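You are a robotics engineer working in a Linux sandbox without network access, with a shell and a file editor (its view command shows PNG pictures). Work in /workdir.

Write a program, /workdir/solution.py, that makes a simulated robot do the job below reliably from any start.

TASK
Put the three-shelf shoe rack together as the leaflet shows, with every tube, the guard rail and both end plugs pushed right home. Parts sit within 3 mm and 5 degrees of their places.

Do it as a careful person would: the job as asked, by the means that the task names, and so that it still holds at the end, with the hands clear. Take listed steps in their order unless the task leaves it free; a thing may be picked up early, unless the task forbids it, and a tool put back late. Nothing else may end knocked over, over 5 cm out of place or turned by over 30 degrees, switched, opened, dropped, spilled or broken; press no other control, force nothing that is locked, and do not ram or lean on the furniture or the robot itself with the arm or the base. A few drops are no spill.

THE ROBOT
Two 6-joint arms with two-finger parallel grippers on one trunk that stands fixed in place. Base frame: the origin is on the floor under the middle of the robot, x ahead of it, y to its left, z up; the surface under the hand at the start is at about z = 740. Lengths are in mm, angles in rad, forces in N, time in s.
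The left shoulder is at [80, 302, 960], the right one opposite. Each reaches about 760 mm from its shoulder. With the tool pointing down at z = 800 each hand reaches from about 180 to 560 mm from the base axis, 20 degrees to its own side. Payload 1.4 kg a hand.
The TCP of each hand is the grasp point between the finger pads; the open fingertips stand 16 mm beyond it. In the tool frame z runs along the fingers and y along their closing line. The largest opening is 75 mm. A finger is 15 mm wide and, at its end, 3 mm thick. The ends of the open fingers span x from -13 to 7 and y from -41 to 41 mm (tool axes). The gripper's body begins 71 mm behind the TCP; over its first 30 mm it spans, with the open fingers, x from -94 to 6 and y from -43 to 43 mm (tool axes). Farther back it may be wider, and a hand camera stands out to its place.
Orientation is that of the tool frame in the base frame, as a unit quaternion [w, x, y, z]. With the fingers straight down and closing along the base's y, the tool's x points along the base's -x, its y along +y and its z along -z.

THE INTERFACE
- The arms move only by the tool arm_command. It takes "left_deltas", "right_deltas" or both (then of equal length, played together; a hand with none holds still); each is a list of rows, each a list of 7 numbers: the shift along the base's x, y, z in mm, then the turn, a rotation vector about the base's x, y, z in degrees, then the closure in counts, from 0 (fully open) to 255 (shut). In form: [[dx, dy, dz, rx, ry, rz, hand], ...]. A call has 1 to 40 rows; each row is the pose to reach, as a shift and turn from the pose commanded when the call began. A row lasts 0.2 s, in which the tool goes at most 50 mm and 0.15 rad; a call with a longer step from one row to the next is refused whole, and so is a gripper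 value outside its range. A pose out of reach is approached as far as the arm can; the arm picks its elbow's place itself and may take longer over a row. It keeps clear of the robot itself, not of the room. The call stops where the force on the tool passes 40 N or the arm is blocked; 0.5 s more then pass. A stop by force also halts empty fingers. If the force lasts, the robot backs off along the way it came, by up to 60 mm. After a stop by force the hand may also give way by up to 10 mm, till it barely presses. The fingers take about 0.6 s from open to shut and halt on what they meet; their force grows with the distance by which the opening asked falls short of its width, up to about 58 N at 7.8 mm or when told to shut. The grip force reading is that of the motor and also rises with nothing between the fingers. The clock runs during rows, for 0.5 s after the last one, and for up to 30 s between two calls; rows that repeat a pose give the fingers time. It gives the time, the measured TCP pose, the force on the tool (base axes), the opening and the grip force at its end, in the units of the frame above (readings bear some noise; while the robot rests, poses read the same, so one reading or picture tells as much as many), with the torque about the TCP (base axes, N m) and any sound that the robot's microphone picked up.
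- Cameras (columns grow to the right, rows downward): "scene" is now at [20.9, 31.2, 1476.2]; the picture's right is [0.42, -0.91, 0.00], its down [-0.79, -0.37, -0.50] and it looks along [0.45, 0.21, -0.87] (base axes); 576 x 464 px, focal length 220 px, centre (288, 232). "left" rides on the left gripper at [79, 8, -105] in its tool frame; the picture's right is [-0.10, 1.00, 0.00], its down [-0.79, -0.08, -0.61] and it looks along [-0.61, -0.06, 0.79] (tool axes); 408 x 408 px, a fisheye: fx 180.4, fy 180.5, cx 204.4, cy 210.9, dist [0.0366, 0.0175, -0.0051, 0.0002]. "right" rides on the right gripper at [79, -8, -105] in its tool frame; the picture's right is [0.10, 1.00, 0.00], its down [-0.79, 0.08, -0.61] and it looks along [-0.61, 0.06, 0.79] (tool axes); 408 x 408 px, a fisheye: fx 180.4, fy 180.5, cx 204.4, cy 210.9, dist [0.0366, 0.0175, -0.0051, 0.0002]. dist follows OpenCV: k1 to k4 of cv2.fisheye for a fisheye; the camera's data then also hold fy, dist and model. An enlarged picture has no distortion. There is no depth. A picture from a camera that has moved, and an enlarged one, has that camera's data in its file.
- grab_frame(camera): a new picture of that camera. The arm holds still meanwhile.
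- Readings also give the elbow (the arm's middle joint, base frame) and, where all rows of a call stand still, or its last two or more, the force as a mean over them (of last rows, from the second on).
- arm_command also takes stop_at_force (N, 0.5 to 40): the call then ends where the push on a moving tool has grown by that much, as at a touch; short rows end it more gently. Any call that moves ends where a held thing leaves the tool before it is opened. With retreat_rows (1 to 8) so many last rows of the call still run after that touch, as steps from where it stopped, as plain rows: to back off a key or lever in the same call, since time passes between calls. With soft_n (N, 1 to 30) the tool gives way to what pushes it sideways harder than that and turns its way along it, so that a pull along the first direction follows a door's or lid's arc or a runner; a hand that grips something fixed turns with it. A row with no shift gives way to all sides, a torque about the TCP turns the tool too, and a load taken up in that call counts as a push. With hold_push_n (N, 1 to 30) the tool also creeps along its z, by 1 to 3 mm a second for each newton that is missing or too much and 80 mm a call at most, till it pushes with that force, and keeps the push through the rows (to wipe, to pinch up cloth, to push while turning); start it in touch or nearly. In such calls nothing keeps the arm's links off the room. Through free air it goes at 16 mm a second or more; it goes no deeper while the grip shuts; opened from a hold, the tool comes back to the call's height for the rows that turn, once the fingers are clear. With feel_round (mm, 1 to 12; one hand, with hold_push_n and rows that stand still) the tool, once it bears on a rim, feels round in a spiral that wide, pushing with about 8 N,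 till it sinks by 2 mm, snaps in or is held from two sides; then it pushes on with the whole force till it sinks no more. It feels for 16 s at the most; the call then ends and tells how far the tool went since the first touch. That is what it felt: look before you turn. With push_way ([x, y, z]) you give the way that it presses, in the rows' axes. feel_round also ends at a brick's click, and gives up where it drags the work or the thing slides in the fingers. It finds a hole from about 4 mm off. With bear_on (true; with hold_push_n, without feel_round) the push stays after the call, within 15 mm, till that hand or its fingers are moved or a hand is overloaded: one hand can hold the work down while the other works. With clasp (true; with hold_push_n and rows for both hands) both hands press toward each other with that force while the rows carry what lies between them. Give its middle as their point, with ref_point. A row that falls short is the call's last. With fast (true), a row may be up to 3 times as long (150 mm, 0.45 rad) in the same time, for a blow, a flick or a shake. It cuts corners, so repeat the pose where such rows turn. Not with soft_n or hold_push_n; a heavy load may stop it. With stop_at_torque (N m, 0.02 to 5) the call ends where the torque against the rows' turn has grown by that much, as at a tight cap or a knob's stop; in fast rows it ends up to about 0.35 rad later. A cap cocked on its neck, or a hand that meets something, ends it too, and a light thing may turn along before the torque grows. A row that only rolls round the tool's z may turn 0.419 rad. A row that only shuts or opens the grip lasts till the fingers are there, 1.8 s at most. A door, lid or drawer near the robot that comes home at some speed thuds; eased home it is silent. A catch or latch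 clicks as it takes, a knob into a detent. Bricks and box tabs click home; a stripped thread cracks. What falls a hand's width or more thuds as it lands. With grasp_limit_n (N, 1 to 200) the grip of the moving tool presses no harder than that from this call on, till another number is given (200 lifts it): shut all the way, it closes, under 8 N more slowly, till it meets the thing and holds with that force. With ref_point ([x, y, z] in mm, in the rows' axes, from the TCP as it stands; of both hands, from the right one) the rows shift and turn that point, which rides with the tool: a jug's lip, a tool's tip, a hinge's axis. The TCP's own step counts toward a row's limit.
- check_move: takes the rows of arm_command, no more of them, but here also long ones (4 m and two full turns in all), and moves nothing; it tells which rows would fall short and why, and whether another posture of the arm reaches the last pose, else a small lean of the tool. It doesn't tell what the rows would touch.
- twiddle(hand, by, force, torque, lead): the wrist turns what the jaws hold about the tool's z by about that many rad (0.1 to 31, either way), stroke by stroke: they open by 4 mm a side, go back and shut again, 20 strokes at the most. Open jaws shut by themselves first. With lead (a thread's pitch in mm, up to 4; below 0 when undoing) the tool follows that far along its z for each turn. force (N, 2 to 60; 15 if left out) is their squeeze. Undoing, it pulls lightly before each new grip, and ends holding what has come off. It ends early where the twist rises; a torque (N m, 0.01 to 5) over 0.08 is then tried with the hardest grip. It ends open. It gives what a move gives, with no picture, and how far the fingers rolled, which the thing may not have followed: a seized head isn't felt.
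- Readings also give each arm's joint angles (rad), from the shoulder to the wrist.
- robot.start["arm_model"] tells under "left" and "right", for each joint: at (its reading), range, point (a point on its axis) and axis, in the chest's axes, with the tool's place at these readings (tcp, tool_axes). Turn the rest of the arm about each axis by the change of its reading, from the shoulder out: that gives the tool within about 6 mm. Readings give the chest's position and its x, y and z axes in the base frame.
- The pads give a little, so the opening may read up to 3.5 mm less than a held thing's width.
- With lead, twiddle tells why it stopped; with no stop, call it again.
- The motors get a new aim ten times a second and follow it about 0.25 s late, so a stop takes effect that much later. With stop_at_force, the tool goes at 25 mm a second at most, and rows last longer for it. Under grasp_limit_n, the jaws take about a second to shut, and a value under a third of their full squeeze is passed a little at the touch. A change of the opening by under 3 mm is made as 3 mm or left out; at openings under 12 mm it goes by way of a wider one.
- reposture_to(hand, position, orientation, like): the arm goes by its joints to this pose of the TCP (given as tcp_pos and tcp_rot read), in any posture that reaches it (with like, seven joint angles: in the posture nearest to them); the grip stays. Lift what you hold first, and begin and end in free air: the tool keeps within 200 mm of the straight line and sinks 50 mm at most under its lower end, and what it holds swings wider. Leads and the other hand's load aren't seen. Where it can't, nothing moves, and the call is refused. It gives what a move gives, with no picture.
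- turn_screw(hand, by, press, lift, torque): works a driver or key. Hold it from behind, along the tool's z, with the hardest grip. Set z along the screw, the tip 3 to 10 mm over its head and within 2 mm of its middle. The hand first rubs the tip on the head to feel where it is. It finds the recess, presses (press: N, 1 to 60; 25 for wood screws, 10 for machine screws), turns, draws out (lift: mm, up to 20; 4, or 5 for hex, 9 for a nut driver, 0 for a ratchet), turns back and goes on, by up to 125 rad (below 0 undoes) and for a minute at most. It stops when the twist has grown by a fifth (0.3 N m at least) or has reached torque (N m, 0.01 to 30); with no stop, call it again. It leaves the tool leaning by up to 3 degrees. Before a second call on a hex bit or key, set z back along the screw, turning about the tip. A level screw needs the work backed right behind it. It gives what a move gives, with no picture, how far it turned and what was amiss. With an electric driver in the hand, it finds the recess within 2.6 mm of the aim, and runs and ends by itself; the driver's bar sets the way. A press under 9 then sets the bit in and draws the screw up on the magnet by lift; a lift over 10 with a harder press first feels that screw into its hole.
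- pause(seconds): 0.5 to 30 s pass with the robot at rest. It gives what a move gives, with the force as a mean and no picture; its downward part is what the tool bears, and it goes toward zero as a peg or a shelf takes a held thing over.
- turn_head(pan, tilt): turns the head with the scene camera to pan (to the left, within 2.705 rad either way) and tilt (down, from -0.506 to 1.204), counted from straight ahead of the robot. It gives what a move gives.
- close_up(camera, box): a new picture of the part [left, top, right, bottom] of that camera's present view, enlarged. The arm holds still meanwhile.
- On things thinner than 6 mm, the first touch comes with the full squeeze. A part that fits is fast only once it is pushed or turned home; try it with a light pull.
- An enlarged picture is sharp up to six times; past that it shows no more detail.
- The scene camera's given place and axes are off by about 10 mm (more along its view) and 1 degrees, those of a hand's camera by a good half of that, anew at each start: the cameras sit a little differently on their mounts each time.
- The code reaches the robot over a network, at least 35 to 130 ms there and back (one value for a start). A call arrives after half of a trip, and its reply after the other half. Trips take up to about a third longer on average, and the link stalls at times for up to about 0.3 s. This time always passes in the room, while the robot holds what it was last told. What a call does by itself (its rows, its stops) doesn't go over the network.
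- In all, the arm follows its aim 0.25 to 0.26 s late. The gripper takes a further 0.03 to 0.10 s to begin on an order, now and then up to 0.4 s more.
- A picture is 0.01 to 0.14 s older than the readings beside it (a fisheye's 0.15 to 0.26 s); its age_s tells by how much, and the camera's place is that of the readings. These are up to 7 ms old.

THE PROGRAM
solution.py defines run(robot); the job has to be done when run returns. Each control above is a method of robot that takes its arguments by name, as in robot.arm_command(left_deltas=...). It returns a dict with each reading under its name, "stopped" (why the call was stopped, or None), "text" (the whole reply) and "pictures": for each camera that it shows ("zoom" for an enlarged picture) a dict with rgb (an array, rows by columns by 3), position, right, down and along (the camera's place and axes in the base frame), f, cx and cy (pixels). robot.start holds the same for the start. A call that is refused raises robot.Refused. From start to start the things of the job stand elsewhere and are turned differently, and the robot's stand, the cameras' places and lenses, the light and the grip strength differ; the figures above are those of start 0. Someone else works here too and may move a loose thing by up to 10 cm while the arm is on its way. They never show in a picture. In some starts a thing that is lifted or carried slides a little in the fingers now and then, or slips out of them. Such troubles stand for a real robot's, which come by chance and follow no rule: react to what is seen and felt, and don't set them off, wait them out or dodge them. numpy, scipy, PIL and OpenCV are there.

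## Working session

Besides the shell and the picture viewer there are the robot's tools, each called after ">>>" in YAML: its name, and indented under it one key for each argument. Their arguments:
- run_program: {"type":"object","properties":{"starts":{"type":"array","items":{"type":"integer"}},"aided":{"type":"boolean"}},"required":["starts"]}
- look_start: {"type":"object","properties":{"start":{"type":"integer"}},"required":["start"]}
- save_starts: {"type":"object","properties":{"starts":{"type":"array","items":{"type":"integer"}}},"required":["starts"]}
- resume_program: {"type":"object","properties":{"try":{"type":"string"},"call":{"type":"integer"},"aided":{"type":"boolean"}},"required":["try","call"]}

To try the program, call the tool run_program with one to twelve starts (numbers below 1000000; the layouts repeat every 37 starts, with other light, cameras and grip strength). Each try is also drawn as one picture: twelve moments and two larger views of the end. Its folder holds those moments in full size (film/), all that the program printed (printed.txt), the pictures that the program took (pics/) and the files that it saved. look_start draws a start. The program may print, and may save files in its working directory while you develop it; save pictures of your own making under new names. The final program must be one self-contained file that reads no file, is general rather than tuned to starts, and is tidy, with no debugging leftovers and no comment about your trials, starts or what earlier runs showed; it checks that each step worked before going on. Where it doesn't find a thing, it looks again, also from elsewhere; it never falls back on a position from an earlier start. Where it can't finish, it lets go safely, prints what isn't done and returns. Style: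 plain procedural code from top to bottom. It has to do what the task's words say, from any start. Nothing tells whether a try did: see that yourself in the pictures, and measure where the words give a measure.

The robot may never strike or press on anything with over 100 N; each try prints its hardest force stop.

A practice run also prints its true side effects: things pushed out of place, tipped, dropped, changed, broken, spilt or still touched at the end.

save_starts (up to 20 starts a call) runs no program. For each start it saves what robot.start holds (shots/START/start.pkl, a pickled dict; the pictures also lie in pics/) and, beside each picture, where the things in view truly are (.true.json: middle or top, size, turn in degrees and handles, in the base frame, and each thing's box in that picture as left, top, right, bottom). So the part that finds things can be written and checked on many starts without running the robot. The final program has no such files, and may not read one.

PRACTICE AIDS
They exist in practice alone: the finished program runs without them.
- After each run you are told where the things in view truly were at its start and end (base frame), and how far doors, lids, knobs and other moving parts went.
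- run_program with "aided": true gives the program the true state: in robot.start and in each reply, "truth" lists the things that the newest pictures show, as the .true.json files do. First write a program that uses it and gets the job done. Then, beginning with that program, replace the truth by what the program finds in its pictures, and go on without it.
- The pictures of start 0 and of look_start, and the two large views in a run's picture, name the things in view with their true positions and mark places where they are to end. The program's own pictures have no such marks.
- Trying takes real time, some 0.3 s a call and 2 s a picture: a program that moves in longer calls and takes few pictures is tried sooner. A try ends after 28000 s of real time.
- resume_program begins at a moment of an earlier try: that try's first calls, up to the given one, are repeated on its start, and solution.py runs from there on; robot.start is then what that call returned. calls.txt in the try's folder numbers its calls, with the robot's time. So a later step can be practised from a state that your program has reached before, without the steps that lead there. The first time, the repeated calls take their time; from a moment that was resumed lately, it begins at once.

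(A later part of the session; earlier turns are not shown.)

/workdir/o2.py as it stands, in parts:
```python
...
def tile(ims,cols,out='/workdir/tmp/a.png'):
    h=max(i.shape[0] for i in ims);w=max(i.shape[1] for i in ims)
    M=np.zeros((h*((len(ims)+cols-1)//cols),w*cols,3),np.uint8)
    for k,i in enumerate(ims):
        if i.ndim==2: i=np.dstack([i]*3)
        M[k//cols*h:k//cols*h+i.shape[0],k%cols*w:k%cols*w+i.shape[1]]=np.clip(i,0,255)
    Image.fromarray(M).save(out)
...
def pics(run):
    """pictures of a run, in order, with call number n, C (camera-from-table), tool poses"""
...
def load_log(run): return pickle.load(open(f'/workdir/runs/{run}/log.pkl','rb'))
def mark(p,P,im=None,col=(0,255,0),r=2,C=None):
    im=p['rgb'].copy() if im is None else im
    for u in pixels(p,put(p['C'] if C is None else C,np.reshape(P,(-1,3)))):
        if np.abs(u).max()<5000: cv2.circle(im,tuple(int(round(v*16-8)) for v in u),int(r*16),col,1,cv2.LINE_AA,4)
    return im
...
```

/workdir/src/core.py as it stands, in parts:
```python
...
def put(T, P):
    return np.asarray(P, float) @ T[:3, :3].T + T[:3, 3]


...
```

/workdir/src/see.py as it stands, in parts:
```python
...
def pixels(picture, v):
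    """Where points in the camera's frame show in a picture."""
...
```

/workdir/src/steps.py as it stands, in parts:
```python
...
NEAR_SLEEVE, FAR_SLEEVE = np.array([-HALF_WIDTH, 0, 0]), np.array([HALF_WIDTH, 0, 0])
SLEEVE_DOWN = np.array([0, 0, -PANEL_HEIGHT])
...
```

>>> run_program:
  starts: [196,198,204,230,245,257,238,254,229,247,231,232]

```text
start 196: the program ran to its end; ended at 1122 s after 577 calls; force stops 0; side effects: none; picture: runs/061_start196/film.png
truly, at the start (base frame, mm): printed rack shelf middle [604.0, 341.0, 759.0], turned -88.0 degrees; printed rack shelf middle [496.0, 748.0, 759.0], turned 2.0 degrees; printed rack shelf middle [500.0, -70.0, 759.0], turned 0.0 degrees; upright rack tube middle [359.0, 294.0, 833.0], turned -90.0 degrees; upright rack tube middle [359.0, 243.0, 833.0], turned -90.0 degrees; upright rack tube middle [359.0, 191.0, 833.0], turned -90.0 degrees; upright rack tube middle [359.0, 138.0, 833.0], turned -90.0 degrees; upright rack tube middle [415.0, 294.0, 833.0], turned -90.0 degrees; upright rack tube middle [415.0, 242.0, 833.0], turned -90.0 degrees; upright rack tube middle [415.0, 191.0, 833.0], turned -90.0 degrees; upright rack tube middle [415.0, 138.0, 833.0], turned -90.0 degrees; stiff rack panel middle [309.0, 465.0, 812.0], turned -90.0 degrees; stiff rack panel middle [346.0, 465.0, 812.0], turned -90.0 degrees; stiff rack panel middle [383.0, 465.0, 812.0], turned -90.0 degrees; stiff rack panel middle [420.0, 465.0, 812.0], turned -90.0 degrees; rack end plug middle [309.0, 260.0, 766.0], turned -90.0 degrees
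truly, at the end (base frame, mm): printed rack shelf middle [590.0, 297.0, 759.0], turned -91.0 degrees; printed rack shelf middle [591.0, 298.0, 926.0], turned -92.0 degrees; printed rack shelf middle [591.0, 298.0, 1093.0], turned -92.0 degrees; stiff rack panel middle [596.0, 509.0, 839.0], turned 178.0 degrees; stiff rack panel middle [585.0, 86.0, 1006.0], turned 178.0 degrees; stiff rack panel middle [598.0, 509.0, 1006.0], turned 178.0 degrees; stiff rack panel middle [585.0, 86.0, 839.0], turned 178.0 degrees; rack end plug middle [471.0, 90.0, 1110.0], turned -68.0 degrees; rack end plug middle [484.0, 513.0, 1110.0], turned -18.0 degrees; bent guard rail middle [706.0, 295.0, 1134.0], turned -92.0 degrees; small red t-shirt middle [471.0, -315.0, 776.0], its own corners (two of the hem, then the upper outer ends) [[475.0, -394.0, 745.0], [467.0, -322.0, 745.0], [569.0, -266.0, 745.0], [394.0, -370.0, 745.0]], the middle of its top edge [494.0, -231.0, 749.0], 20% lying open; washing basket middle [480.0, -318.0, 785.0], turned 0.0 degrees
The rack is put together.

start 198: the program ran to its end; ended at 1091 s after 578 calls; force stops 0; side effects: none; picture: runs/061_start198/film.png
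truly, at the start (base frame, mm): printed rack shelf middle [618.0, 348.0, 759.0], turned -92.0 degrees; printed rack shelf middle [535.0, 761.0, 759.0], turned -2.0 degrees; printed rack shelf middle [491.0, -70.0, 759.0], turned 0.0 degrees; upright rack tube middle [359.0, 294.0, 833.0], turned -90.0 degrees; upright rack tube middle [359.0, 243.0, 833.0], turned -90.0 degrees; upright rack tube middle [359.0, 191.0, 833.0], turned -90.0 degrees; upright rack tube middle [359.0, 138.0, 833.0], turned -90.0 degrees; upright rack tube middle [415.0, 294.0, 833.0], turned -90.0 degrees; upright rack tube middle [415.0, 242.0, 833.0], turned -90.0 degrees; upright rack tube middle [415.0, 191.0, 833.0], turned -90.0 degrees; upright rack tube middle [415.0, 138.0, 833.0], turned -90.0 degrees; stiff rack panel middle [309.0, 465.0, 812.0], turned -90.0 degrees; stiff rack panel middle [346.0, 465.0, 812.0], turned -90.0 degrees; stiff rack panel middle [383.0, 465.0, 812.0], turned -90.0 degrees; stiff rack panel middle [420.0, 465.0, 812.0], turned -90.0 degrees; rack end plug middle [309.0, 260.0, 766.0], turned -90.0 degrees
truly, at the end (base frame, mm): printed rack shelf middle [565.0, 293.0, 759.0], turned -90.0 degrees; printed rack shelf middle [565.0, 293.0, 926.0], turned -90.0 degrees; printed rack shelf middle [565.0, 292.0, 1093.0], turned -90.0 degrees; upright rack tube middle [452.0, 505.0, 1009.0], turned -72.0 degrees; stiff rack panel middle [566.0, 505.0, 839.0], turned 180.0 degrees; stiff rack panel middle [566.0, 504.0, 1006.0], turned 180.0 degrees; stiff rack panel middle [563.0, 81.0, 1006.0], turned 180.0 degrees; stiff rack panel middle [564.0, 82.0, 839.0], turned 180.0 degrees; rack end plug middle [453.0, 504.0, 1110.0], turned -36.0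 degrees; rack end plug middle [450.0, 81.0, 1110.0], turned -78.0 degrees; bent guard rail middle [679.0, 291.0, 1134.0], turned -90.0 degrees; small red t-shirt middle [471.0, -315.0, 776.0], its own corners (two of the hem, then the upper outer ends) [[475.0, -394.0, 745.0], [467.0, -322.0, 745.0], [569.0, -266.0, 745.0], [394.0, -370.0, 745.0]], the middle of its top edge [494.0, -231.0, 749.0], 20% lying open; washing basket middle [480.0, -318.0, 785.0], turned 0.0 degrees
The rack is put together.

start 204: the program ran to its end; ended at 1091 s after 565 calls; force stops 0; side effects: none; picture: runs/061_start204/film.png
truly, at the start (base frame, mm): printed rack shelf middle [615.0, 331.0, 759.0], turned -90.0 degrees; printed rack shelf middle [521.0, 741.0, 759.0], turned 0.0 degrees; printed rack shelf middle [500.0, -70.0, 759.0], turned 0.0 degrees; upright rack tube middle [365.0, 284.0, 833.0], turned -90.0 degrees; upright rack tube middle [365.0, 233.0, 833.0], turned -90.0 degrees; upright rack tube middle [365.0, 181.0, 833.0], turned -90.0 degrees; upright rack tube middle [365.0, 128.0, 833.0], turned -90.0 degrees; upright rack tube middle [421.0, 284.0, 833.0], turned -90.0 degrees; upright rack tube middle [421.0, 232.0, 833.0], turned -90.0 degrees; upright rack tube middle [421.0, 181.0, 833.0], turned -90.0 degrees; upright rack tube middle [421.0, 128.0, 833.0], turned -90.0 degrees; stiff rack panel middle [314.0, 455.0, 812.0], turned -90.0 degrees; stiff rack panel middle [351.0, 455.0, 812.0], turned -90.0 degrees; stiff rack panel middle [388.0, 455.0, 812.0], turned -90.0 degrees; stiff rack panel middle [425.0, 455.0, 812.0], turned -90.0 degrees; rack end plug middle [315.0, 250.0, 766.0], turned -90.0 degrees
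truly, at the end (base frame, mm): printed rack shelf middle [580.0, 303.0, 759.0], turned -90.0 degrees; printed rack shelf middle [581.0, 303.0, 926.0], turned -91.0 degrees; printed rack shelf middle [581.0, 303.0, 1093.0], turned -91.0 degrees; stiff rack panel middle [583.0, 514.0, 839.0], turned 180.0 degrees; stiff rack panel middle [583.0, 514.0, 1006.0], turned 179.0 degrees; stiff rack panel middle [579.0, 91.0, 1006.0], turned 179.0 degrees; stiff rack panel middle [579.0, 91.0, 839.0], turned 179.0 degrees; rack end plug middle [465.0, 93.0, 1110.0], turned -76.0 degrees; rack end plug middle [469.0, 516.0, 1110.0], turned -33.0 degrees; bent guard rail middle [695.0, 302.0, 1134.0], turned -91.0 degrees; small red t-shirt middle [471.0, -315.0, 776.0], its own corners (two of the hem, then the upper outer ends) [[475.0, -394.0, 745.0], [467.0, -322.0, 745.0], [569.0, -266.0, 745.0], [394.0, -370.0, 745.0]], the middle of its top edge [494.0, -231.0, 749.0], 20% lying open; washing basket middle [480.0, -318.0, 785.0], turned 0.0 degrees
The rack is put together.

start 230: the program ran to its end; ended at 1159 s after 597 calls; force stops 0; side effects: none; picture: runs/061_start230/film.png
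truly, at the start (base frame, mm): printed rack shelf middle [501.0, 358.0, 759.0], turned -88.0 degrees; printed rack shelf middle [400.0, 750.0, 759.0], turned 0.0 degrees; printed rack shelf middle [410.0, -70.0, 759.0], turned 0.0 degrees; upright rack tube middle [261.0, 303.0, 833.0], turned -91.0 degrees; upright rack tube middle [260.0, 251.0, 833.0], turned -91.0 degrees; upright rack tube middle [260.0, 199.0, 833.0], turned -91.0 degrees; upright rack tube middle [259.0, 147.0, 833.0], turned -91.0 degrees; upright rack tube middle [317.0, 302.0, 833.0], turned -91.0 degrees; upright rack tube middle [316.0, 250.0, 833.0], turned -91.0 degrees; upright rack tube middle [316.0, 198.0, 833.0], turned -91.0 degrees; upright rack tube middle [315.0, 146.0, 833.0], turned -91.0 degrees; stiff rack panel middle [213.0, 474.0, 812.0], turned -91.0 degrees; stiff rack panel middle [250.0, 475.0, 812.0], turned -91.0 degrees; stiff rack panel middle [287.0, 473.0, 812.0], turned -91.0 degrees; stiff rack panel middle [324.0, 473.0, 812.0], turned -91.0 degrees; rack end plug middle [210.0, 269.0, 766.0], turned -91.0 degrees
truly, at the end (base frame, mm): printed rack shelf middle [516.0, 300.0, 759.0], turned -92.0 degrees; printed rack shelf middle [517.0, 300.0, 926.0], turned -92.0 degrees; printed rack shelf middle [517.0, 299.0, 1093.0], turned -92.0 degrees; upright rack tube middle [622.0, 84.0, 842.0], turned -96.0 degrees; upright rack tube middle [639.0, 507.0, 842.0], turned -38.0 degrees; upright rack tube middle [622.0, 83.0, 1009.0], turned -54.0 degrees; upright rack tube middle [394.0, 93.0, 1009.0], turned -84.0 degrees; upright rack tube middle [394.0, 93.0, 842.0], turned -96.0 degrees; upright rack tube middle [411.0, 516.0, 842.0], turned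 -42.0 degrees; upright rack tube middle [640.0, 506.0, 1009.0], turned -30.0 degrees; upright rack tube middle [412.0, 516.0, 1009.0], turned -36.0 degrees; stiff rack panel middle [525.0, 512.0, 839.0], turned 178.0 degrees; stiff rack panel middle [508.0, 88.0, 1006.0], turned 177.0 degrees; stiff rack panel middle [526.0, 511.0, 1006.0], turned 177.0 degrees; stiff rack panel middle [508.0, 88.0, 839.0], turned 178.0 degrees; rack end plug middle [413.0, 516.0, 1110.0], turned 8.0 degrees
The rack is put together.

start 245: the program ran to its end; ended at 1244 s after 609 calls; force stops 0; side effects: none; picture: runs/061_start245/film.png
truly, at the start (base frame, mm): printed rack shelf middle [501.0, 351.0, 759.0], turned -90.0 degrees; printed rack shelf middle [404.0, 760.0, 759.0], turned 0.0 degrees; printed rack shelf middle [384.0, -66.0, 759.0], turned -1.0 degrees; upright rack tube middle [259.0, 294.0, 833.0], turned -90.0 degrees; upright rack tube middle [259.0, 243.0, 833.0], turned -90.0 degrees; upright rack tube middle [259.0, 191.0, 833.0], turned -90.0 degrees; upright rack tube middle [259.0, 139.0, 833.0], turned -90.0 degrees; upright rack tube middle [315.0, 294.0, 833.0], turned -90.0 degrees; upright rack tube middle [315.0, 242.0, 833.0], turned -90.0 degrees; upright rack tube middle [315.0, 191.0, 833.0], turned -90.0 degrees; upright rack tube middle [315.0, 138.0, 833.0], turned -90.0 degrees; stiff rack panel middle [209.0, 465.0, 812.0], turned -90.0 degrees; stiff rack panel middle [246.0, 466.0, 812.0], turned -90.0 degrees; stiff rack panel middle [283.0, 465.0, 812.0], turned -90.0 degrees; stiff rack panel middle [320.0, 465.0, 812.0], turned -90.0 degrees; rack end plug middle [209.0, 260.0, 766.0], turned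 -90.0 degrees
truly, at the end (base frame, mm): printed rack shelf middle [513.0, 297.0, 759.0], turned -91.0 degrees; printed rack shelf middle [513.0, 297.0, 926.0], turned -91.0 degrees; printed rack shelf middle [514.0, 297.0, 1093.0], turned -91.0 degrees; upright rack tube middle [624.0, 84.0, 842.0], turned -91.0 degrees; upright rack tube middle [630.0, 507.0, 842.0], turned -38.0 degrees; upright rack tube middle [624.0, 83.0, 1009.0], turned -65.0 degrees; upright rack tube middle [396.0, 87.0, 1009.0], turned -84.0 degrees; upright rack tube middle [396.0, 87.0, 842.0], turned -105.0 degrees; upright rack tube middle [402.0, 510.0, 842.0], turned -59.0 degrees; upright rack tube middle [631.0, 506.0, 1009.0], turned -29.0 degrees; upright rack tube middle [403.0, 510.0, 1009.0], turned -39.0 degrees; stiff rack panel middle [517.0, 509.0, 839.0], turned 179.0 degrees; stiff rack panel middle [509.0, 85.0, 1006.0], turned 179.0 degrees; stiff rack panel middle [517.0, 508.0, 1006.0], turned 179.0 degrees; stiff rack panel middle [510.0, 86.0, 839.0], turned 179.0 degrees; rack end plug middle [404.0, 510.0, 1110.0], turned 7.0 degrees
The rack is put together.

start 257: the program ran to its end; ended at 1159 s after 588 calls; force stops 0; side effects: none; picture: runs/061_start257/film.png
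truly, at the start (base frame, mm): printed rack shelf middle [502.0, 361.0, 759.0], turned -88.0 degrees; printed rack shelf middle [395.0, 769.0, 759.0], turned 2.0 degrees; printed rack shelf middle [400.0, -70.0, 759.0], turned 0.0 degrees; upright rack tube middle [259.0, 294.0, 833.0], turned -90.0 degrees; upright rack tube middle [259.0, 243.0, 833.0], turned -90.0 degrees; upright rack tube middle [259.0, 191.0, 833.0], turned -90.0 degrees; upright rack tube middle [259.0, 138.0, 833.0], turned -90.0 degrees; upright rack tube middle [315.0, 294.0, 833.0], turned -90.0 degrees; upright rack tube middle [315.0, 242.0, 833.0], turned -90.0 degrees; upright rack tube middle [315.0, 191.0, 833.0], turned -90.0 degrees; upright rack tube middle [315.0, 138.0, 833.0], turned -90.0 degrees; stiff rack panel middle [209.0, 465.0, 812.0], turned -90.0 degrees; stiff rack panel middle [246.0, 466.0, 812.0], turned -90.0 degrees; stiff rack panel middle [283.0, 465.0, 812.0], turned -90.0 degrees; stiff rack panel middle [320.0, 465.0, 812.0], turned -90.0 degrees; rack end plug middle [209.0, 260.0, 766.0], turned -90.0 degrees
truly, at the end (base frame, mm): printed rack shelf middle [514.0, 298.0, 759.0], turned -91.0 degrees; printed rack shelf middle [515.0, 297.0, 926.0], turned -91.0 degrees; printed rack shelf middle [516.0, 296.0, 1093.0], turned -91.0 degrees; upright rack tube middle [626.0, 85.0, 842.0], turned -90.0 degrees; upright rack tube middle [631.0, 508.0, 842.0], turned -48.0 degrees; upright rack tube middle [627.0, 84.0, 1009.0], turned -50.0 degrees; upright rack tube middle [399.0, 87.0, 1009.0], turned -82.0 degrees; upright rack tube middle [398.0, 87.0, 842.0], turned -106.0 degrees; upright rack tube middle [403.0, 510.0, 842.0], turned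 -55.0 degrees; upright rack tube middle [632.0, 507.0, 1009.0], turned -28.0 degrees; upright rack tube middle [404.0, 510.0, 1009.0], turned -36.0 degrees; stiff rack panel middle [517.0, 509.0, 839.0], turned 179.0 degrees; stiff rack panel middle [513.0, 85.0, 1006.0], turned 179.0 degrees; stiff rack panel middle [518.0, 509.0, 1006.0], turned 179.0 degrees; stiff rack panel middle [512.0, 86.0, 839.0], turned 179.0 degrees; rack end plug middle [404.0, 509.0, 1110.0], turned 7.0 degrees
The rack is put together.

start 238: the program ran to its end; ended at 1068 s after 554 calls; force stops 0; side effects: none; picture: runs/061_start238/film.png
truly, at the start (base frame, mm): printed rack shelf middle [551.0, 353.0, 759.0], turned -93.0 degrees; printed rack shelf middle [479.0, 768.0, 759.0], turned -3.0 degrees; printed rack shelf middle [452.0, -65.0, 759.0], turned 0.0 degrees; upright rack tube middle [311.0, 296.0, 833.0], turned -90.0 degrees; upright rack tube middle [310.0, 245.0, 833.0], turned -90.0 degrees; upright rack tube middle [310.0, 192.0, 833.0], turned -90.0 degrees; upright rack tube middle [310.0, 140.0, 833.0], turned -89.0 degrees; upright rack tube middle [367.0, 297.0, 833.0], turned -90.0 degrees; upright rack tube middle [367.0, 245.0, 833.0], turned -90.0 degrees; upright rack tube middle [366.0, 192.0, 833.0], turned -90.0 degrees; upright rack tube middle [367.0, 140.0, 833.0], turned -90.0 degrees; stiff rack panel middle [268.0, 468.0, 812.0], turned -86.0 degrees; stiff rack panel middle [297.0, 468.0, 812.0], turned -90.0 degrees; stiff rack panel middle [334.0, 468.0, 812.0], turned -90.0 degrees; stiff rack panel middle [371.0, 468.0, 812.0], turned -90.0 degrees; rack end plug middle [260.0, 263.0, 766.0], turned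 -90.0 degrees
truly, at the end (base frame, mm): printed rack shelf middle [549.0, 289.0, 759.0], turned -91.0 degrees; printed rack shelf middle [549.0, 290.0, 926.0], turned -91.0 degrees; printed rack shelf middle [550.0, 290.0, 1093.0], turned -91.0 degrees; upright rack tube middle [660.0, 76.0, 842.0], turned -107.0 degrees; upright rack tube middle [667.0, 499.0, 842.0], turned -72.0 degrees; upright rack tube middle [660.0, 76.0, 1009.0], turned -41.0 degrees; upright rack tube middle [432.0, 80.0, 1009.0], turned -87.0 degrees; upright rack tube middle [432.0, 80.0, 842.0], turned -107.0 degrees; upright rack tube middle [439.0, 503.0, 842.0], turned 5.0 degrees; upright rack tube middle [667.0, 499.0, 1009.0], turned -45.0 degrees; upright rack tube middle [439.0, 503.0, 1009.0], turned -45.0 degrees; stiff rack panel middle [553.0, 501.0, 839.0], turned 179.0 degrees; stiff rack panel middle [546.0, 78.0, 1006.0], turned 179.0 degrees; stiff rack panel middle [553.0, 501.0, 1006.0], turned 179.0 degrees; stiff rack panel middle [546.0, 77.0, 839.0], turned 179.0 degrees; rack end plug middle [440.0, 503.0, 1110.0], turned 6.0 degrees
The rack is put together.

start 254: the program ran to its end; ended at 1169 s after 592 calls; force stops 0; side effects: none; picture: runs/061_start254/film.png
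truly, at the start (base frame, mm): printed rack shelf middle [557.0, 347.0, 759.0], turned -89.0 degrees; printed rack shelf middle [455.0, 755.0, 759.0], turned 1.0 degrees; printed rack shelf middle [414.0, -60.0, 759.0], turned 1.0 degrees; upright rack tube middle [309.0, 300.0, 833.0], turned -91.0 degrees; upright rack tube middle [308.0, 249.0, 833.0], turned -91.0 degrees; upright rack tube middle [307.0, 197.0, 833.0], turned -91.0 degrees; upright rack tube middle [306.0, 144.0, 833.0], turned -91.0 degrees; upright rack tube middle [365.0, 299.0, 833.0], turned -91.0 degrees; upright rack tube middle [364.0, 247.0, 833.0], turned -91.0 degrees; upright rack tube middle [363.0, 195.0, 833.0], turned -91.0 degrees; upright rack tube middle [362.0, 143.0, 833.0], turned -91.0 degrees; stiff rack panel middle [263.0, 473.0, 812.0], turned -91.0 degrees; stiff rack panel middle [300.0, 471.0, 812.0], turned -91.0 degrees; stiff rack panel middle [337.0, 470.0, 812.0], turned -91.0 degrees; stiff rack panel middle [374.0, 470.0, 812.0], turned -91.0 degrees; rack end plug middle [258.0, 267.0, 766.0], turned -91.0 degrees
truly, at the end (base frame, mm): printed rack shelf middle [555.0, 298.0, 759.0], turned -90.0 degrees; printed rack shelf middle [555.0, 298.0, 926.0], turned -90.0 degrees; printed rack shelf middle [554.0, 297.0, 1093.0], turned -90.0 degrees; stiff rack panel middle [555.0, 509.0, 839.0], turned -180.0 degrees; stiff rack panel middle [554.0, 86.0, 1006.0], turned 180.0 degrees; stiff rack panel middle [555.0, 509.0, 1006.0], turned -180.0 degrees; stiff rack panel middle [555.0, 86.0, 839.0], turned 180.0 degrees; rack end plug middle [440.0, 509.0, 1110.0], turned -3.0 degrees; rack end plug middle [440.0, 86.0, 1110.0], turned -45.0 degrees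; bent guard rail middle [669.0, 297.0, 1134.0], turned -90.0 degrees; small red t-shirt middle [421.0, -315.0, 776.0], its own corners (two of the hem, then the upper outer ends) [[425.0, -394.0, 745.0], [417.0, -322.0, 745.0], [519.0, -266.0, 745.0], [344.0, -370.0, 745.0]], the middle of its top edge [444.0, -231.0, 749.0], 20% lying open; washing basket middle [430.0, -318.0, 785.0], turned 0.0 degrees
The rack is put together.

start 229: the program ran to its end; ended at 1171 s after 620 calls; force stops 0; side effects: none; picture: runs/061_start229/film.png
truly, at the start (base frame, mm): printed rack shelf middle [645.0, 340.0, 759.0], turned -90.0 degrees; printed rack shelf middle [550.0, 750.0, 759.0], turned 0.0 degrees; printed rack shelf middle [550.0, -70.0, 759.0], turned 0.0 degrees; upright rack tube middle [409.0, 294.0, 833.0], turned -90.0 degrees; upright rack tube middle [409.0, 243.0, 833.0], turned -90.0 degrees; upright rack tube middle [409.0, 191.0, 833.0], turned -90.0 degrees; upright rack tube middle [409.0, 138.0, 833.0], turned -90.0 degrees; upright rack tube middle [465.0, 294.0, 833.0], turned -90.0 degrees; upright rack tube middle [465.0, 242.0, 833.0], turned -90.0 degrees; upright rack tube middle [465.0, 191.0, 833.0], turned -90.0 degrees; upright rack tube middle [465.0, 138.0, 833.0], turned -90.0 degrees; stiff rack panel middle [359.0, 465.0, 812.0], turned -90.0 degrees; stiff rack panel middle [396.0, 465.0, 812.0], turned -90.0 degrees; stiff rack panel middle [433.0, 465.0, 812.0], turned -90.0 degrees; stiff rack panel middle [470.0, 465.0, 812.0], turned -90.0 degrees; rack end plug middle [359.0, 260.0, 766.0], turned -90.0 degrees
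truly, at the end (base frame, mm): printed rack shelf middle [618.0, 313.0, 759.0], turned -90.0 degrees; printed rack shelf middle [617.0, 313.0, 926.0], turned -90.0 degrees; printed rack shelf middle [617.0, 314.0, 1093.0], turned -90.0 degrees; stiff rack panel middle [617.0, 524.0, 839.0], turned -180.0 degrees; stiff rack panel middle [617.0, 525.0, 1006.0], turned -180.0 degrees; stiff rack panel middle [617.0, 102.0, 1006.0], turned -180.0 degrees; stiff rack panel middle [618.0, 101.0, 839.0], turned -180.0 degrees; rack end plug middle [503.0, 102.0, 1110.0], turned -105.0 degrees; rack end plug middle [504.0, 525.0, 1110.0], turned -54.0 degrees; bent guard rail middle [732.0, 314.0, 1134.0], turned -90.0 degrees; small red t-shirt middle [521.0, -315.0, 776.0], its own corners (two of the hem, then the upper outer ends) [[525.0, -394.0, 745.0], [517.0, -322.0, 745.0], [619.0, -266.0, 745.0], [444.0, -370.0, 745.0]], the middle of its top edge [544.0, -231.0, 749.0], 20% lying open
The rack is put together.

start 247: the program ran to its end; ended at 1102 s after 580 calls; force stops 0; side effects: none; picture: runs/061_start247/film.png
truly, at the start (base frame, mm): printed rack shelf middle [658.0, 363.0, 759.0], turned -89.0 degrees; printed rack shelf middle [552.0, 770.0, 759.0], turned 1.0 degrees; printed rack shelf middle [566.0, -58.0, 759.0], turned 0.0 degrees; upright rack tube middle [409.0, 294.0, 833.0], turned -90.0 degrees; upright rack tube middle [409.0, 243.0, 833.0], turned -90.0 degrees; upright rack tube middle [409.0, 191.0, 833.0], turned -90.0 degrees; upright rack tube middle [409.0, 138.0, 833.0], turned -90.0 degrees; upright rack tube middle [465.0, 294.0, 833.0], turned -90.0 degrees; upright rack tube middle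 [465.0, 242.0, 833.0], turned -90.0 degrees; upright rack tube middle [465.0, 191.0, 833.0], turned -90.0 degrees; upright rack tube middle [465.0, 138.0, 833.0], turned -90.0 degrees; stiff rack panel middle [359.0, 465.0, 812.0], turned -90.0 degrees; stiff rack panel middle [396.0, 465.0, 812.0], turned -90.0 degrees; stiff rack panel middle [433.0, 465.0, 812.0], turned -90.0 degrees; stiff rack panel middle [470.0, 465.0, 812.0], turned -90.0 degrees; rack end plug middle [359.0, 260.0, 766.0], turned -90.0 degrees
truly, at the end (base frame, mm): printed rack shelf middle [614.0, 298.0, 759.0], turned -90.0 degrees; printed rack shelf middle [615.0, 299.0, 926.0], turned -90.0 degrees; printed rack shelf middle [615.0, 299.0, 1093.0], turned -90.0 degrees; stiff rack panel middle [616.0, 510.0, 839.0], turned 180.0 degrees; stiff rack panel middle [616.0, 510.0, 1006.0], turned 180.0 degrees; stiff rack panel middle [613.0, 88.0, 1006.0], turned 180.0 degrees; stiff rack panel middle [614.0, 87.0, 839.0], turned 180.0 degrees; rack end plug middle [503.0, 511.0, 1110.0], turned -67.0 degrees; rack end plug middle [500.0, 88.0, 1110.0], turned -97.0 degrees; bent guard rail middle [729.0, 298.0, 1134.0], turned -90.0 degrees; small red t-shirt middle [521.0, -315.0, 776.0], its own corners (two of the hem, then the upper outer ends) [[525.0, -394.0, 745.0], [517.0, -322.0, 745.0], [619.0, -266.0, 745.0], [444.0, -370.0, 745.0]], the middle of its top edge [544.0, -231.0, 749.0], 20% lying open
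The rack is put together.

start 231: the program ran to its end; ended at 1092 s after 572 calls; force stops 0; side effects: none; picture: runs/061_start231/film.png
truly, at the start (base frame, mm): printed rack shelf middle [596.0, 332.0, 759.0], turned -92.0 degrees; printed rack shelf middle [515.0, 746.0, 759.0], turned -2.0 degrees; printed rack shelf middle [500.0, -70.0, 759.0], turned 0.0 degrees; upright rack tube middle [361.0, 285.0, 833.0], turned -90.0 degrees; upright rack tube middle [361.0, 233.0, 833.0], turned -90.0 degrees; upright rack tube middle [360.0, 181.0, 833.0], turned -90.0 degrees; upright rack tube middle [360.0, 129.0, 833.0], turned -90.0 degrees; upright rack tube middle [417.0, 284.0, 833.0], turned -90.0 degrees; upright rack tube middle [417.0, 232.0, 833.0], turned -90.0 degrees; upright rack tube middle [416.0, 180.0, 833.0], turned -90.0 degrees; upright rack tube middle [416.0, 128.0, 833.0], turned -90.0 degrees; stiff rack panel middle [312.0, 456.0, 812.0], turned -90.0 degrees; stiff rack panel middle [349.0, 455.0, 812.0], turned -90.0 degrees; stiff rack panel middle [386.0, 455.0, 812.0], turned -90.0 degrees; stiff rack panel middle [423.0, 455.0, 812.0], turned -90.0 degrees; rack end plug middle [311.0, 251.0, 766.0], turned -90.0 degrees
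truly, at the end (base frame, mm): printed rack shelf middle [567.0, 301.0, 759.0], turned -90.0 degrees; printed rack shelf middle [567.0, 300.0, 926.0], turned -90.0 degrees; printed rack shelf middle [568.0, 300.0, 1093.0], turned -90.0 degrees; stiff rack panel middle [569.0, 513.0, 839.0], turned 180.0 degrees; stiff rack panel middle [569.0, 512.0, 1006.0], turned 180.0 degrees; stiff rack panel middle [566.0, 89.0, 1006.0], turned 180.0 degrees; stiff rack panel middle [566.0, 89.0, 839.0], turned 180.0 degrees; rack end plug middle [452.0, 89.0, 1110.0], turned -76.0 degrees; rack end plug middle [455.0, 512.0, 1110.0], turned -33.0 degrees; bent guard rail middle [681.0, 299.0, 1134.0], turned -90.0 degrees; small red t-shirt middle [471.0, -315.0, 776.0], its own corners (two of the hem, then the upper outer ends) [[475.0, -394.0, 745.0], [467.0, -322.0, 745.0], [569.0, -266.0, 745.0], [394.0, -370.0, 745.0]], the middle of its top edge [494.0, -231.0, 749.0], 20% lying open; washing basket middle [480.0, -318.0, 785.0], turned 0.0 degrees
The rack is put together.

start 232: the program ran to its end; ended at 1058 s after 549 calls; force stops 0; side effects: none; picture: runs/061_start232/film.png
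truly, at the start (base frame, mm): printed rack shelf middle [603.0, 349.0, 759.0], turned -90.0 degrees; printed rack shelf middle [511.0, 759.0, 759.0], turned 0.0 degrees; printed rack shelf middle [523.0, -65.0, 759.0], turned 0.0 degrees; upright rack tube middle [359.0, 294.0, 833.0], turned -90.0 degrees; upright rack tube middle [359.0, 243.0, 833.0], turned -90.0 degrees; upright rack tube middle [359.0, 191.0, 833.0], turned -90.0 degrees; upright rack tube middle [359.0, 138.0, 833.0], turned -90.0 degrees; upright rack tube middle [415.0, 294.0, 833.0], turned -90.0 degrees; upright rack tube middle [415.0, 242.0, 833.0], turned -90.0 degrees; upright rack tube middle [415.0, 191.0, 833.0], turned -90.0 degrees; upright rack tube middle [415.0, 138.0, 833.0], turned -90.0 degrees; stiff rack panel middle [309.0, 465.0, 812.0], turned -90.0 degrees; stiff rack panel middle [346.0, 465.0, 812.0], turned -90.0 degrees; stiff rack panel middle [383.0, 465.0, 812.0], turned -90.0 degrees; stiff rack panel middle [420.0, 465.0, 812.0], turned -90.0 degrees; rack end plug middle [309.0, 260.0, 766.0], turned -90.0 degrees
truly, at the end (base frame, mm): printed rack shelf middle [574.0, 310.0, 759.0], turned -89.0 degrees; printed rack shelf middle [574.0, 310.0, 926.0], turned -89.0 degrees; printed rack shelf middle [574.0, 310.0, 1093.0], turned -89.0 degrees; stiff rack panel middle [569.0, 522.0, 839.0], turned -179.0 degrees; stiff rack panel middle [569.0, 522.0, 1006.0], turned -179.0 degrees; stiff rack panel middle [578.0, 99.0, 1006.0], turned -179.0 degrees; stiff rack panel middle [579.0, 99.0, 839.0], turned -179.0 degrees; rack end plug middle [465.0, 96.0, 1110.0], turned -76.0 degrees; rack end plug middle [455.0, 519.0, 1110.0], turned -32.0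 degrees; bent guard rail middle [688.0, 313.0, 1134.0], turned -89.0 degrees; small red t-shirt middle [471.0, -315.0, 776.0], its own corners (two of the hem, then the upper outer ends) [[475.0, -394.0, 745.0], [467.0, -322.0, 745.0], [569.0, -266.0, 745.0], [394.0, -370.0, 745.0]], the middle of its top edge [494.0, -231.0, 749.0], 20% lying open; washing basket middle [480.0, -318.0, 785.0], turned 0.0 degrees
The rack is put together.
```

```bash
cd /workdir; rm -rf src_061; cp -r src src_061; grep "MISHAP\|failed\|  !\|Traceback\|STOP" runs/061_start*/trace.txt | cut -c1-220; grep -h "plan panel" runs/061_start*/trace.txt | awk '{print $NF}' | xargs; grep -c "missed by" runs/061_start*/trace.txt | xargs
```

```text
runs/061_start229/trace.txt:[237 419s] MISHAP panel is not down [np.False_, np.False_]
runs/061_start229/trace.txt:[266 467s] MISHAP panel is not down [np.False_, np.False_]
runs/061_start230/trace.txt:[477 929s] MISHAP the rail is not to be seen
0.84 0.96 0.40 0.42 0.80 0.96 0.17 0.19 0.81 0.96 0.27 0.30 0.48 0.96 0.18 0.17 0.84 0.95 0.69 0.73 0.77 0.95 0.22 0.22 0.80 0.96 0.57 0.60 0.90 0.93 0.17 0.40 0.84 0.94 0.31 0.36 0.49 0.96 0.03 0.14 0.84 0.95 0.60 0.65 0.84 0.94 0.33 0.37
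runs/061_start196/trace.txt:8 runs/061_start198/trace.txt:8 runs/061_start204/trace.txt:9 runs/061_start229/trace.txt:18 runs/061_start230/trace.txt:2 runs/061_start231/trace.txt:5 runs/061_start232/trace.txt:5 runs/061_start238/trace.txt:3 runs/061_start245/trace.txt:9 runs/061_start247/trace.txt:20 runs/061_start254/trace.txt:13 runs/061_start257/trace.txt:7
```

View /workdir/runs/061_start245/film.png

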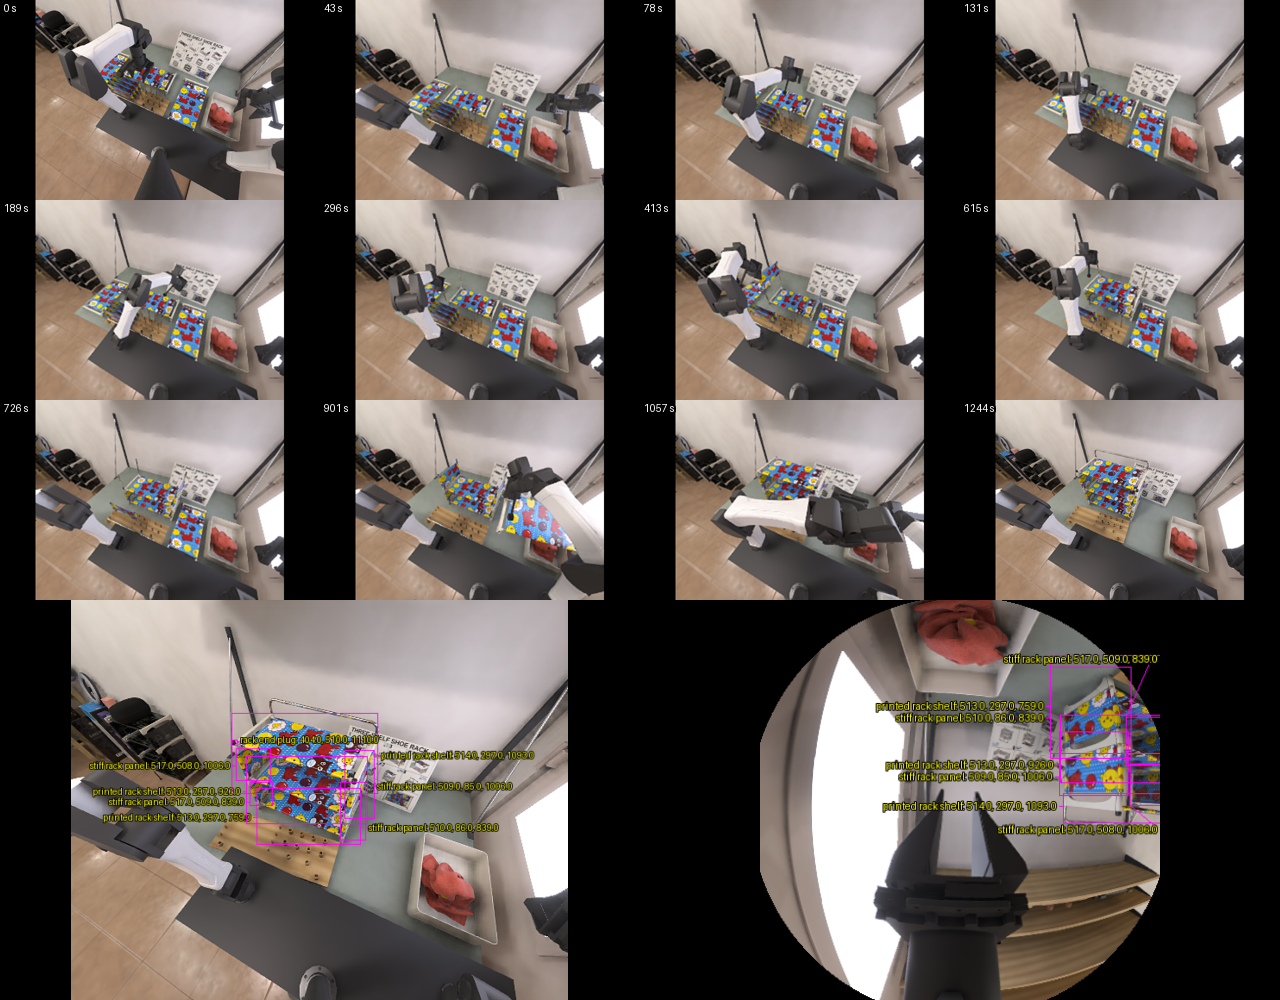

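```bash
cd /workdir && awk -F'[][ ]' '$2>=200 && $2<=305' runs/061_start229/trace.txt | grep -v "see_shelf" | cut -c1-230
```

```text
[200 342s] panel sight 0.97 [0.66 0.97 0.  ]|left sides 2.2 s0|left end 3.7 s0|scene sides 1.9 s5|scene end 3.8 s0 turn [-0.06 -0.26 -0.05] moved [-0.14  0.43  1.84] sd [1.5 0.4 1.6] moved [-0.14  0.24  2.89] sd [ 1.5 12.6  3.6]
[203 348s] panel above [ 0.47  0.12 -0.7 ] [ 0.01 -0.12  4.74 -1.66 -0.25 22.66]
[204 351s] near sleeve [ 0.82 -0.04 -9.52 -0.72 -0.09  6.79]
[204 351s] twist  turn [0. 0. 0.] moved [0. 0. 0.] sd [ 0.2 12.   0.4]
[205 354s] panel down 0 0 [  0.42   0.34 -20.85  -0.57  -0.84 -22.16]
[205 354s] twist  turn [0. 0. 0.] moved [0. 0. 0.] sd [ 0.2 12.   0.4]
[206 357s] panel seated [ 3.07 -1.65  0.77  3.06 -2.22  1.84]
[208 361s]   missed by left [-1.56 -0.02 -4.81] [ 0.5   1.23 -0.2 ]
[212 370s]   rims [0.96 0.96]
[212 370s] wall scene end 3.5 s0|scene sides 2.0 s1 turn [ 0.01 -0.04 -0.2 ] moved [ 0.12 -0.27  1.03] sd [0.7 0.5 1.3] moved [ 0.12 -1.06  1.21] sd [0.7 0.6 1.2]
[213 370s] post scene mouth 1.00 s1|scene sides 2.1 s3 turn [-0.1 -0.1 -0. ] moved [-1.07 -0.71 -0.  ] sd [0.4 0.3 0. ]
[214 370s] post scene mouth 1.00 s0|scene sides 1.1 s9 turn [-0.06 -0.04 -0.  ] moved [ 0.26 -0.04  0.  ] sd [0.4 0.3 0. ]
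[214 370s] plan panel 2 367.76 47.00 0.00 [-114.1    0.   -13. ] 0.96
[215 370s] standing scene mouth 0.86 s0|scene mouth 0.71 s1|scene sides 2.4 s0 turn [-0.03 -0.05  0.52] moved [-0.54 -0.87  0.1 ] sd [0.4 0.3 0.5]
[218 380s] there left sides 1.9 s4|left end 3.5 s0 turn [ 0.09 -0.36  0.  ] moved [-1.23  0.62 -0.39] sd [1.4 0.3 0.5]
[226 398s] panel sight 0.99 [ 0.79 -0.36  0.  ]|left sides 2.0 s2|left end 3.8 s0|scene sides 2.1 s3|scene end 3.5 s1|scene edge 0.91 -0.5 s0 turn [ 0.58 -0.13 -0.02] moved [1.75 2.11 0.95] sd [0.7 0.5 0.7] moved [1.75 2.02 1.48] 
[227 400s] panel above [-0.2  -0.49 -1.92] [ 0.96  0.49  5.98 -1.1  -0.14 21.65]
[228 403s] near sleeve [  1.82   0.89 -11.1   -0.46   0.55   7.63]
[229 403s] twist scene edge 0.93 -0.2 s0 turn [0.   0.   0.08] moved [0.  0.3 0. ] sd [0.2 1.  0.4]
[230 406s] panel down 0 0 [  1.34   1.04 -20.03  -0.19   1.03 -17.52]
[231 406s] twist scene edge 0.91 -1.0 s0 turn [0.  0.  0.3] moved [ 0.    1.18 -0.  ] sd [0.2 1.  0.4]
[232 409s] panel seated [0.58 0.73 0.63 0.57 1.09 3.23]
[237 419s]   rims [0.96 0.92]
[237 419s] wall scene end 2.8 s3|scene sides 1.6 s18 turn [ 0.15 -0.12 -1.38] moved [0.41 0.04 4.22] sd [0.7 0.7 1. ] moved [ 0.31 -5.46  4.7 ] sd [0.7 1.4 1.2]
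[237 419s] MISHAP panel is not down [np.False_, np.False_]
[238 419s] post scene mouth 1.00 s0|scene sides 1.5 s1 turn [-0.04 -0.04 -0.  ] moved [-0.29  0.38  0.  ] sd [0.3 0.3 0. ]
[239 419s] post scene mouth 1.00 s0|scene sides 1.0 s1 turn [-0.11 -0.07 -0.  ] moved [ 0.03 -0.17 -0.  ] sd [0.4 0.3 0. ]
[242 426s] there left sides 1.9 s1|left end 1.3 s10 turn [-0.13  0.54 -0.  ] moved [-0.65  0.96 -4.12] sd [1.4 0.3 0.6]
[252 441s] panel sight 1.00 [ 1.64 -0.38  0.  ]|left sides 2.0 s1|left end 3.7 s2|scene sides 2.1 s2|scene end 3.9 s0|scene edge 0.90 -4.0 s0 turn [0.19 0.51 1.28] moved [-0.71  0.75 -3.27] sd [0.7 0.5 0.7] moved [-0.74  5.84 -5.3
[256 448s] panel above [0.15 0.16 0.65] [ 0.03 -0.16  3.36 -0.95 -1.07 19.99]
[257 451s] near sleeve [ 0.72 -0.27 -8.25 -0.31 -1.13  9.02]
[258 451s] twist scene edge 0.93 -0.2 s0 turn [0.   0.   0.08] moved [ 0.   0.3 -0. ] sd [0.2 1.  0.4]
[259 454s] panel down 0 0 [  0.34   0.97 -18.01  -0.02   2.13 -16.49]
[260 454s] twist scene edge 0.92 -0.5 s0 turn [0.   0.   0.15] moved [ 0.    0.59 -0.  ] sd [0.2 1.  0.4]
[261 457s] panel seated [-0.16  0.81  0.43 -0.16  1.53  0.86]
[266 467s]   rims [1.   0.92]
[266 467s] wall scene end 2.6 s3|scene sides 1.6 s25 NO turn [ 0.08 -0.07 -0.03] moved [0.2  0.21 5.15] sd [0.7 0.7 1. ] moved [0.2  0.1  5.44] sd [ 0.7 10.   1.2]
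[266 467s] MISHAP panel is not down [np.False_, np.False_]
[267 467s] post scene mouth 1.00 s0|scene sides 1.4 s9 turn [0.14 0.14 0.  ] moved [-0.12  0.06 -0.  ] sd [0.3 0.3 0. ]
[268 467s] post scene mouth -1.00 s- NO|scene sides 0.9 s2 turn [-0.1  -0.07 -0.  ] moved [-0.23  0.37 -0.  ] sd [1.7 1.1 0. ]
[271 474s] there left sides 1.9 s3|left end 1.1 s24 NO turn [0.11 0.15 0.  ] moved [ 0.16  0.26 -0.03] sd [1.4 0.3 1.5]
[279 486s] panel sight 1.00 [-0.93 -0.27  0.  ]|left sides 1.9 s1|left end 3.6 s3|scene sides 2.1 s3|scene end 3.6 s0|scene edge 0.89 -0.2 s0 turn [0.02 0.59 0.05] moved [-0.81  0.35 -4.13] sd [0.7 0.5 0.7] moved [-0.8   0.58 -6.4
[281 490s] panel above [ 0.13  0.03 -1.57] [-0.24 -0.03  5.56 -0.54 -0.79 20.9 ]
[282 493s] near sleeve [  0.99  -0.21 -11.87   0.47  -0.58   6.47]
[283 493s] twist scene edge 0.91 -0.5 s0 turn [0.   0.   0.15] moved [ 0.   0.6 -0. ] sd [0.2 1.  0.4]
[284 496s] panel down 0 0 [  0.04   1.02 -21.07   0.25   2.02 -18.73]
[285 496s] twist scene edge 0.92 -0.5 s0 turn [0.   0.   0.15] moved [-0.    0.59 -0.  ] sd [0.2 1.  0.4]
[286 499s] panel seated [2.22 0.73 1.2  2.2  1.16 4.64]
[288 503s]   missed by left [ 0.11 -0.73 -4.47] [-0.27  0.45  0.21]
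[291 509s]   rims [1.   0.83]
[291 509s] wall scene end 3.2 s1|scene sides 1.6 s6 turn [ 0.1  -0.09 -0.57] moved [ 0.26 -0.04  1.73] sd [0.7 0.7 0.9] moved [ 0.23 -2.33  2.07] sd [0.7 1.4 1.2]
[291 509s] CHECK lower_panels at call 291 real 540
[292 509s] shelf grip [-211.4   -20.     -7.     -1.83    1.83    0.65] 51.00 0.43
[303 530s] held shelf [ 0.75  0.38 -4.57 -0.19  0.67 -0.34]
[305 544s]   missed by left [-3.19 -2.59 -2.28] [0.5  0.59 0.02]
```

```bash
cd /workdir && awk -F'[][ ]' '$2>=462 && $2<=505' runs/061_start230/trace.txt | grep -v "see_shelf" | cut -c1-230; cat tmp/i1.py
```

```text
[462 899s]   haul 3.0 5.4 left [243.87 307.64 771.44] lag [-30.48  -2.43  -7.5 ] F [-4.79  0.18 -0.5 ] T [-0.01, 0.17, -0.37] gap 18.00 pitch 55.45
[463 900s]   haul 3.0 9.6 left [248.15 307.39 771.44] lag [-31.64  -2.29  -7.56] F [-5.91  0.67  1.9 ] T [0.02, -0.02, -0.33] gap 17.80 pitch 55.44
[464 901s]   haul 3.0 13.4 left [251.87 307.69 771.52] lag [-32.26  -1.89  -7.61] F [-4.71  2.03  0.25] T [0.0, 0.06, -0.32] gap 17.80 pitch 55.56
[465 902s]   haul 4.5 16.0 left [254.54 307.5  771.39] lag [-33.37  -1.98  -7.87] F [-7.29  1.02  3.29] T [0.08, -0.1, -0.35] gap 17.50 pitch 55.58
[466 904s]   haul 4.5 26.8 left [265.3  310.16 771.86] lag [-37.55  -1.44 -11.11] F [-4.47  0.94  0.41] T [0.04, 0.27, -0.38] gap 17.30 pitch 55.89
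[467 906s]   haul 4.5 43.7 left [282.18 312.16 773.75] lag [-31.44   0.72  -9.65] F [-4.27  1.07 -0.23] T [-0.1, 0.48, -0.32] gap 17.00 pitch 55.84
[468 908s]   eased left [280.99 311.56 773.27] lag [-1.22 -0.58 -0.49] F [ 0.9   1.11 -0.72] T [-0.23, 0.48, -0.27] gap 17.00 pitch 56.03
[468 908s]   slid 42.47 17.00
[469 910s]   opened left [282.36 312.05 773.63] lag [ 0.21 -0.24 -0.06] F [ 1.41  1.09 -0.37] T [0.01, -0.01, -0.01] gap 36.00 pitch 55.98
[473 920s] rail stands scene sides 1.6 s24 NO|scene sides 1.5 s2|scene sides 1.5 s59 NO|scene sides 1.5 s17 turn [-0.63  0.01  3.41] moved [ 1.65 -7.43  0.05] sd [0.7 1.  1. ]
[473 920s] rail grips [0.   0.   0.   1.75 0.   0.  ] 1.00 [-110.    0.    0.] 60.00
[473 920s] meeting [-110.    0.    0.] [0. 0. 0.] [320.   0. 980.] 95.00 0.94
[477 929s] rail stands scene sides 1.3 s36 NO|scene sides 1.1 s23 NO turn [0. 0. 0.] moved [0. 0. 0.] sd [12.  3.  1.]
[477 929s] MISHAP the rail is not to be seen
[485 940s] bar [(np.float64(1.3388030529022217), array([190.04, 355.38, 828.5 ,  -0.  ,   0.  ,   1.72]))]
[488 940s] rail stands scene sides 1.9 s4|scene sides 1.6 s8|scene sides 1.8 s0|scene sides 1.7 s9 turn [5.05 0.04 0.21] moved [ 0.94 -7.7  -1.02] sd [0.3 0.3 0.9]
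[488 940s] rail grips [0.   0.   0.   1.75 0.   0.  ] 1.00 [-140.    0.    0.] 60.00
[488 940s] meeting [-140.    0.    0.] [0. 0. 0.] [320.   0. 980.] 95.00 0.94
[492 950s] rail stands scene sides 1.4 s4|scene sides 1.8 s1|scene sides 1.9 s0|scene sides 1.7 s2 turn [-0.59  0.01  0.02] moved [ 0.09  0.42 -0.55] sd [0.2 0.4 0.9]
[500 964s] held rail scene sides 1.6 s4|scene sides 1.9 s2|scene end 2.3 s0|scene sides 1.7 s0|scene end 3.9 s1 turn [ 1.18  0.33 -0.1 ] moved [-0.02 -0.83 -0.39] sd [0.4 0.8 2.3] moved [ 0.7  -0.73 -2.8 ] sd [0.4 0.2 0.7]
[505 974s] held rail scene sides 2.1 s17|scene sides 1.7 s1|scene end 1.3 s1|scene sides 1.8 s0|scene sides 1.5 s12|scene end 2.8 s0 turn [ 1.02 -0.77  0.22] moved [-1.18  1.89  1.49] sd [0.4 0.8 1.1] moved [-2.73  1.74  7.21] sd 
exec(open('/workdir/o2.py').read())
run=sys.argv[1]; ns=list(map(int,sys.argv[2:]))
P={p['n']:p for p in pics(run)}
ims=[]
for n in ns:
    if n in P:
        im=P[n]['rgb']; s=420/max(im.shape[:2]); im=cv2.resize(im,None,fx=s,fy=s,interpolation=cv2.INTER_AREA)
        cv2.putText(im,f"{n} {P[n]['eye']}",(3,14),0,0.5,(0,255,0)); ims.append(im)
tile(ims,4)
```

```bash
cd /workdir && cat > tmp/l1.py <<'EOF'
exec(open('/workdir/o2.py').read())
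run=sys.argv[1]; ns=list(map(int,sys.argv[2:]))
P={p['n']:p for p in pics(run)}; L={e['n']:e for e in load_log(run)}
ims=[]
for n in ns:
    p=P[n]; tag,Tb,T=L[n]['told'][0]
    u=pixels(p,put(p['C'],put(T,NEAR_SLEEVE+SLEEVE_DOWN))).astype(int)
    im=p['rgb'].copy(); print(im.shape,u,p['f']/np.linalg.norm(put(p['C'],T[:3,3])))
    a=np.linspace(0,6.28,20); im2=im.copy()
    mark(p,put(T,NEAR_SLEEVE+SLEEVE_DOWN+np.c_[8*np.cos(a),8*np.sin(a),0*a]),im2,(0,255,0),0.4)
    mark(p,put(Tb,NEAR_SLEEVE+SLEEVE_DOWN+np.c_[8*np.cos(a),8*np.sin(a),0*a]),im2,(255,0,255),0.4)
    s=400/max(im.shape[:2]); ims.append(cv2.resize(im,None,fx=s,fy=s))
    for i in (im,im2):
        i=np.pad(i,((50,50),(50,50),(0,0))); ims.append(cv2.resize(i[u[1]:u[1]+100,u[0]:u[0]+100],None,fx=4,fy=4,interpolation=cv2.INTER_CUBIC))
tile(ims,3)
EOF
python3 tmp/l1.py 061_start229 237 266 291; grep -h "haul\|slid " runs/05[4-8]_start*/trace.txt runs/06*/trace.txt | awk '{ if ($3=="haul") printf "%s/%s ", $4, $5; else print "-> " $4}'
```

```text
(464, 576, 3) [229 419] 1.6269051440343738
(464, 576, 3) [229 420] 1.6274072033655085
(464, 576, 3) [225 417] 1.606342692665697
-> [
-> [10.13
3.0/10.7 3.0/16.5 4.5/18.6 4.5/32.6 -> 31.52
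3.0/8.7 3.0/17.1 3.0/26.3 3.0/33.0 -> 32.39
-> slid
3.0/7.5 3.0/13.1 3.0/16.4 3.0/24.0 4.5/24.7 4.5/32.5 -> 30.71
3.0/5.6 4.5/5.9 4.5/14.5 4.5/20.1 4.5/26.3 4.5/32.2 -> 30.83
3.0/8.1 3.0/15.5 3.0/22.1 3.0/29.2 3.0/34.7 -> 33.78
3.0/18.2 3.0/34.3 -> 33.34
3.0/5.4 3.0/9.6 3.0/13.4 4.5/16.0 4.5/26.8 4.5/43.7 -> 42.47
3.0/11.7 3.0/20.3 3.0/29.2 3.0/34.0 -> 33.07
3.0/5.2 4.5/7.0 4.5/20.4 4.5/30.9 4.5/38.0 -> 36.84
```

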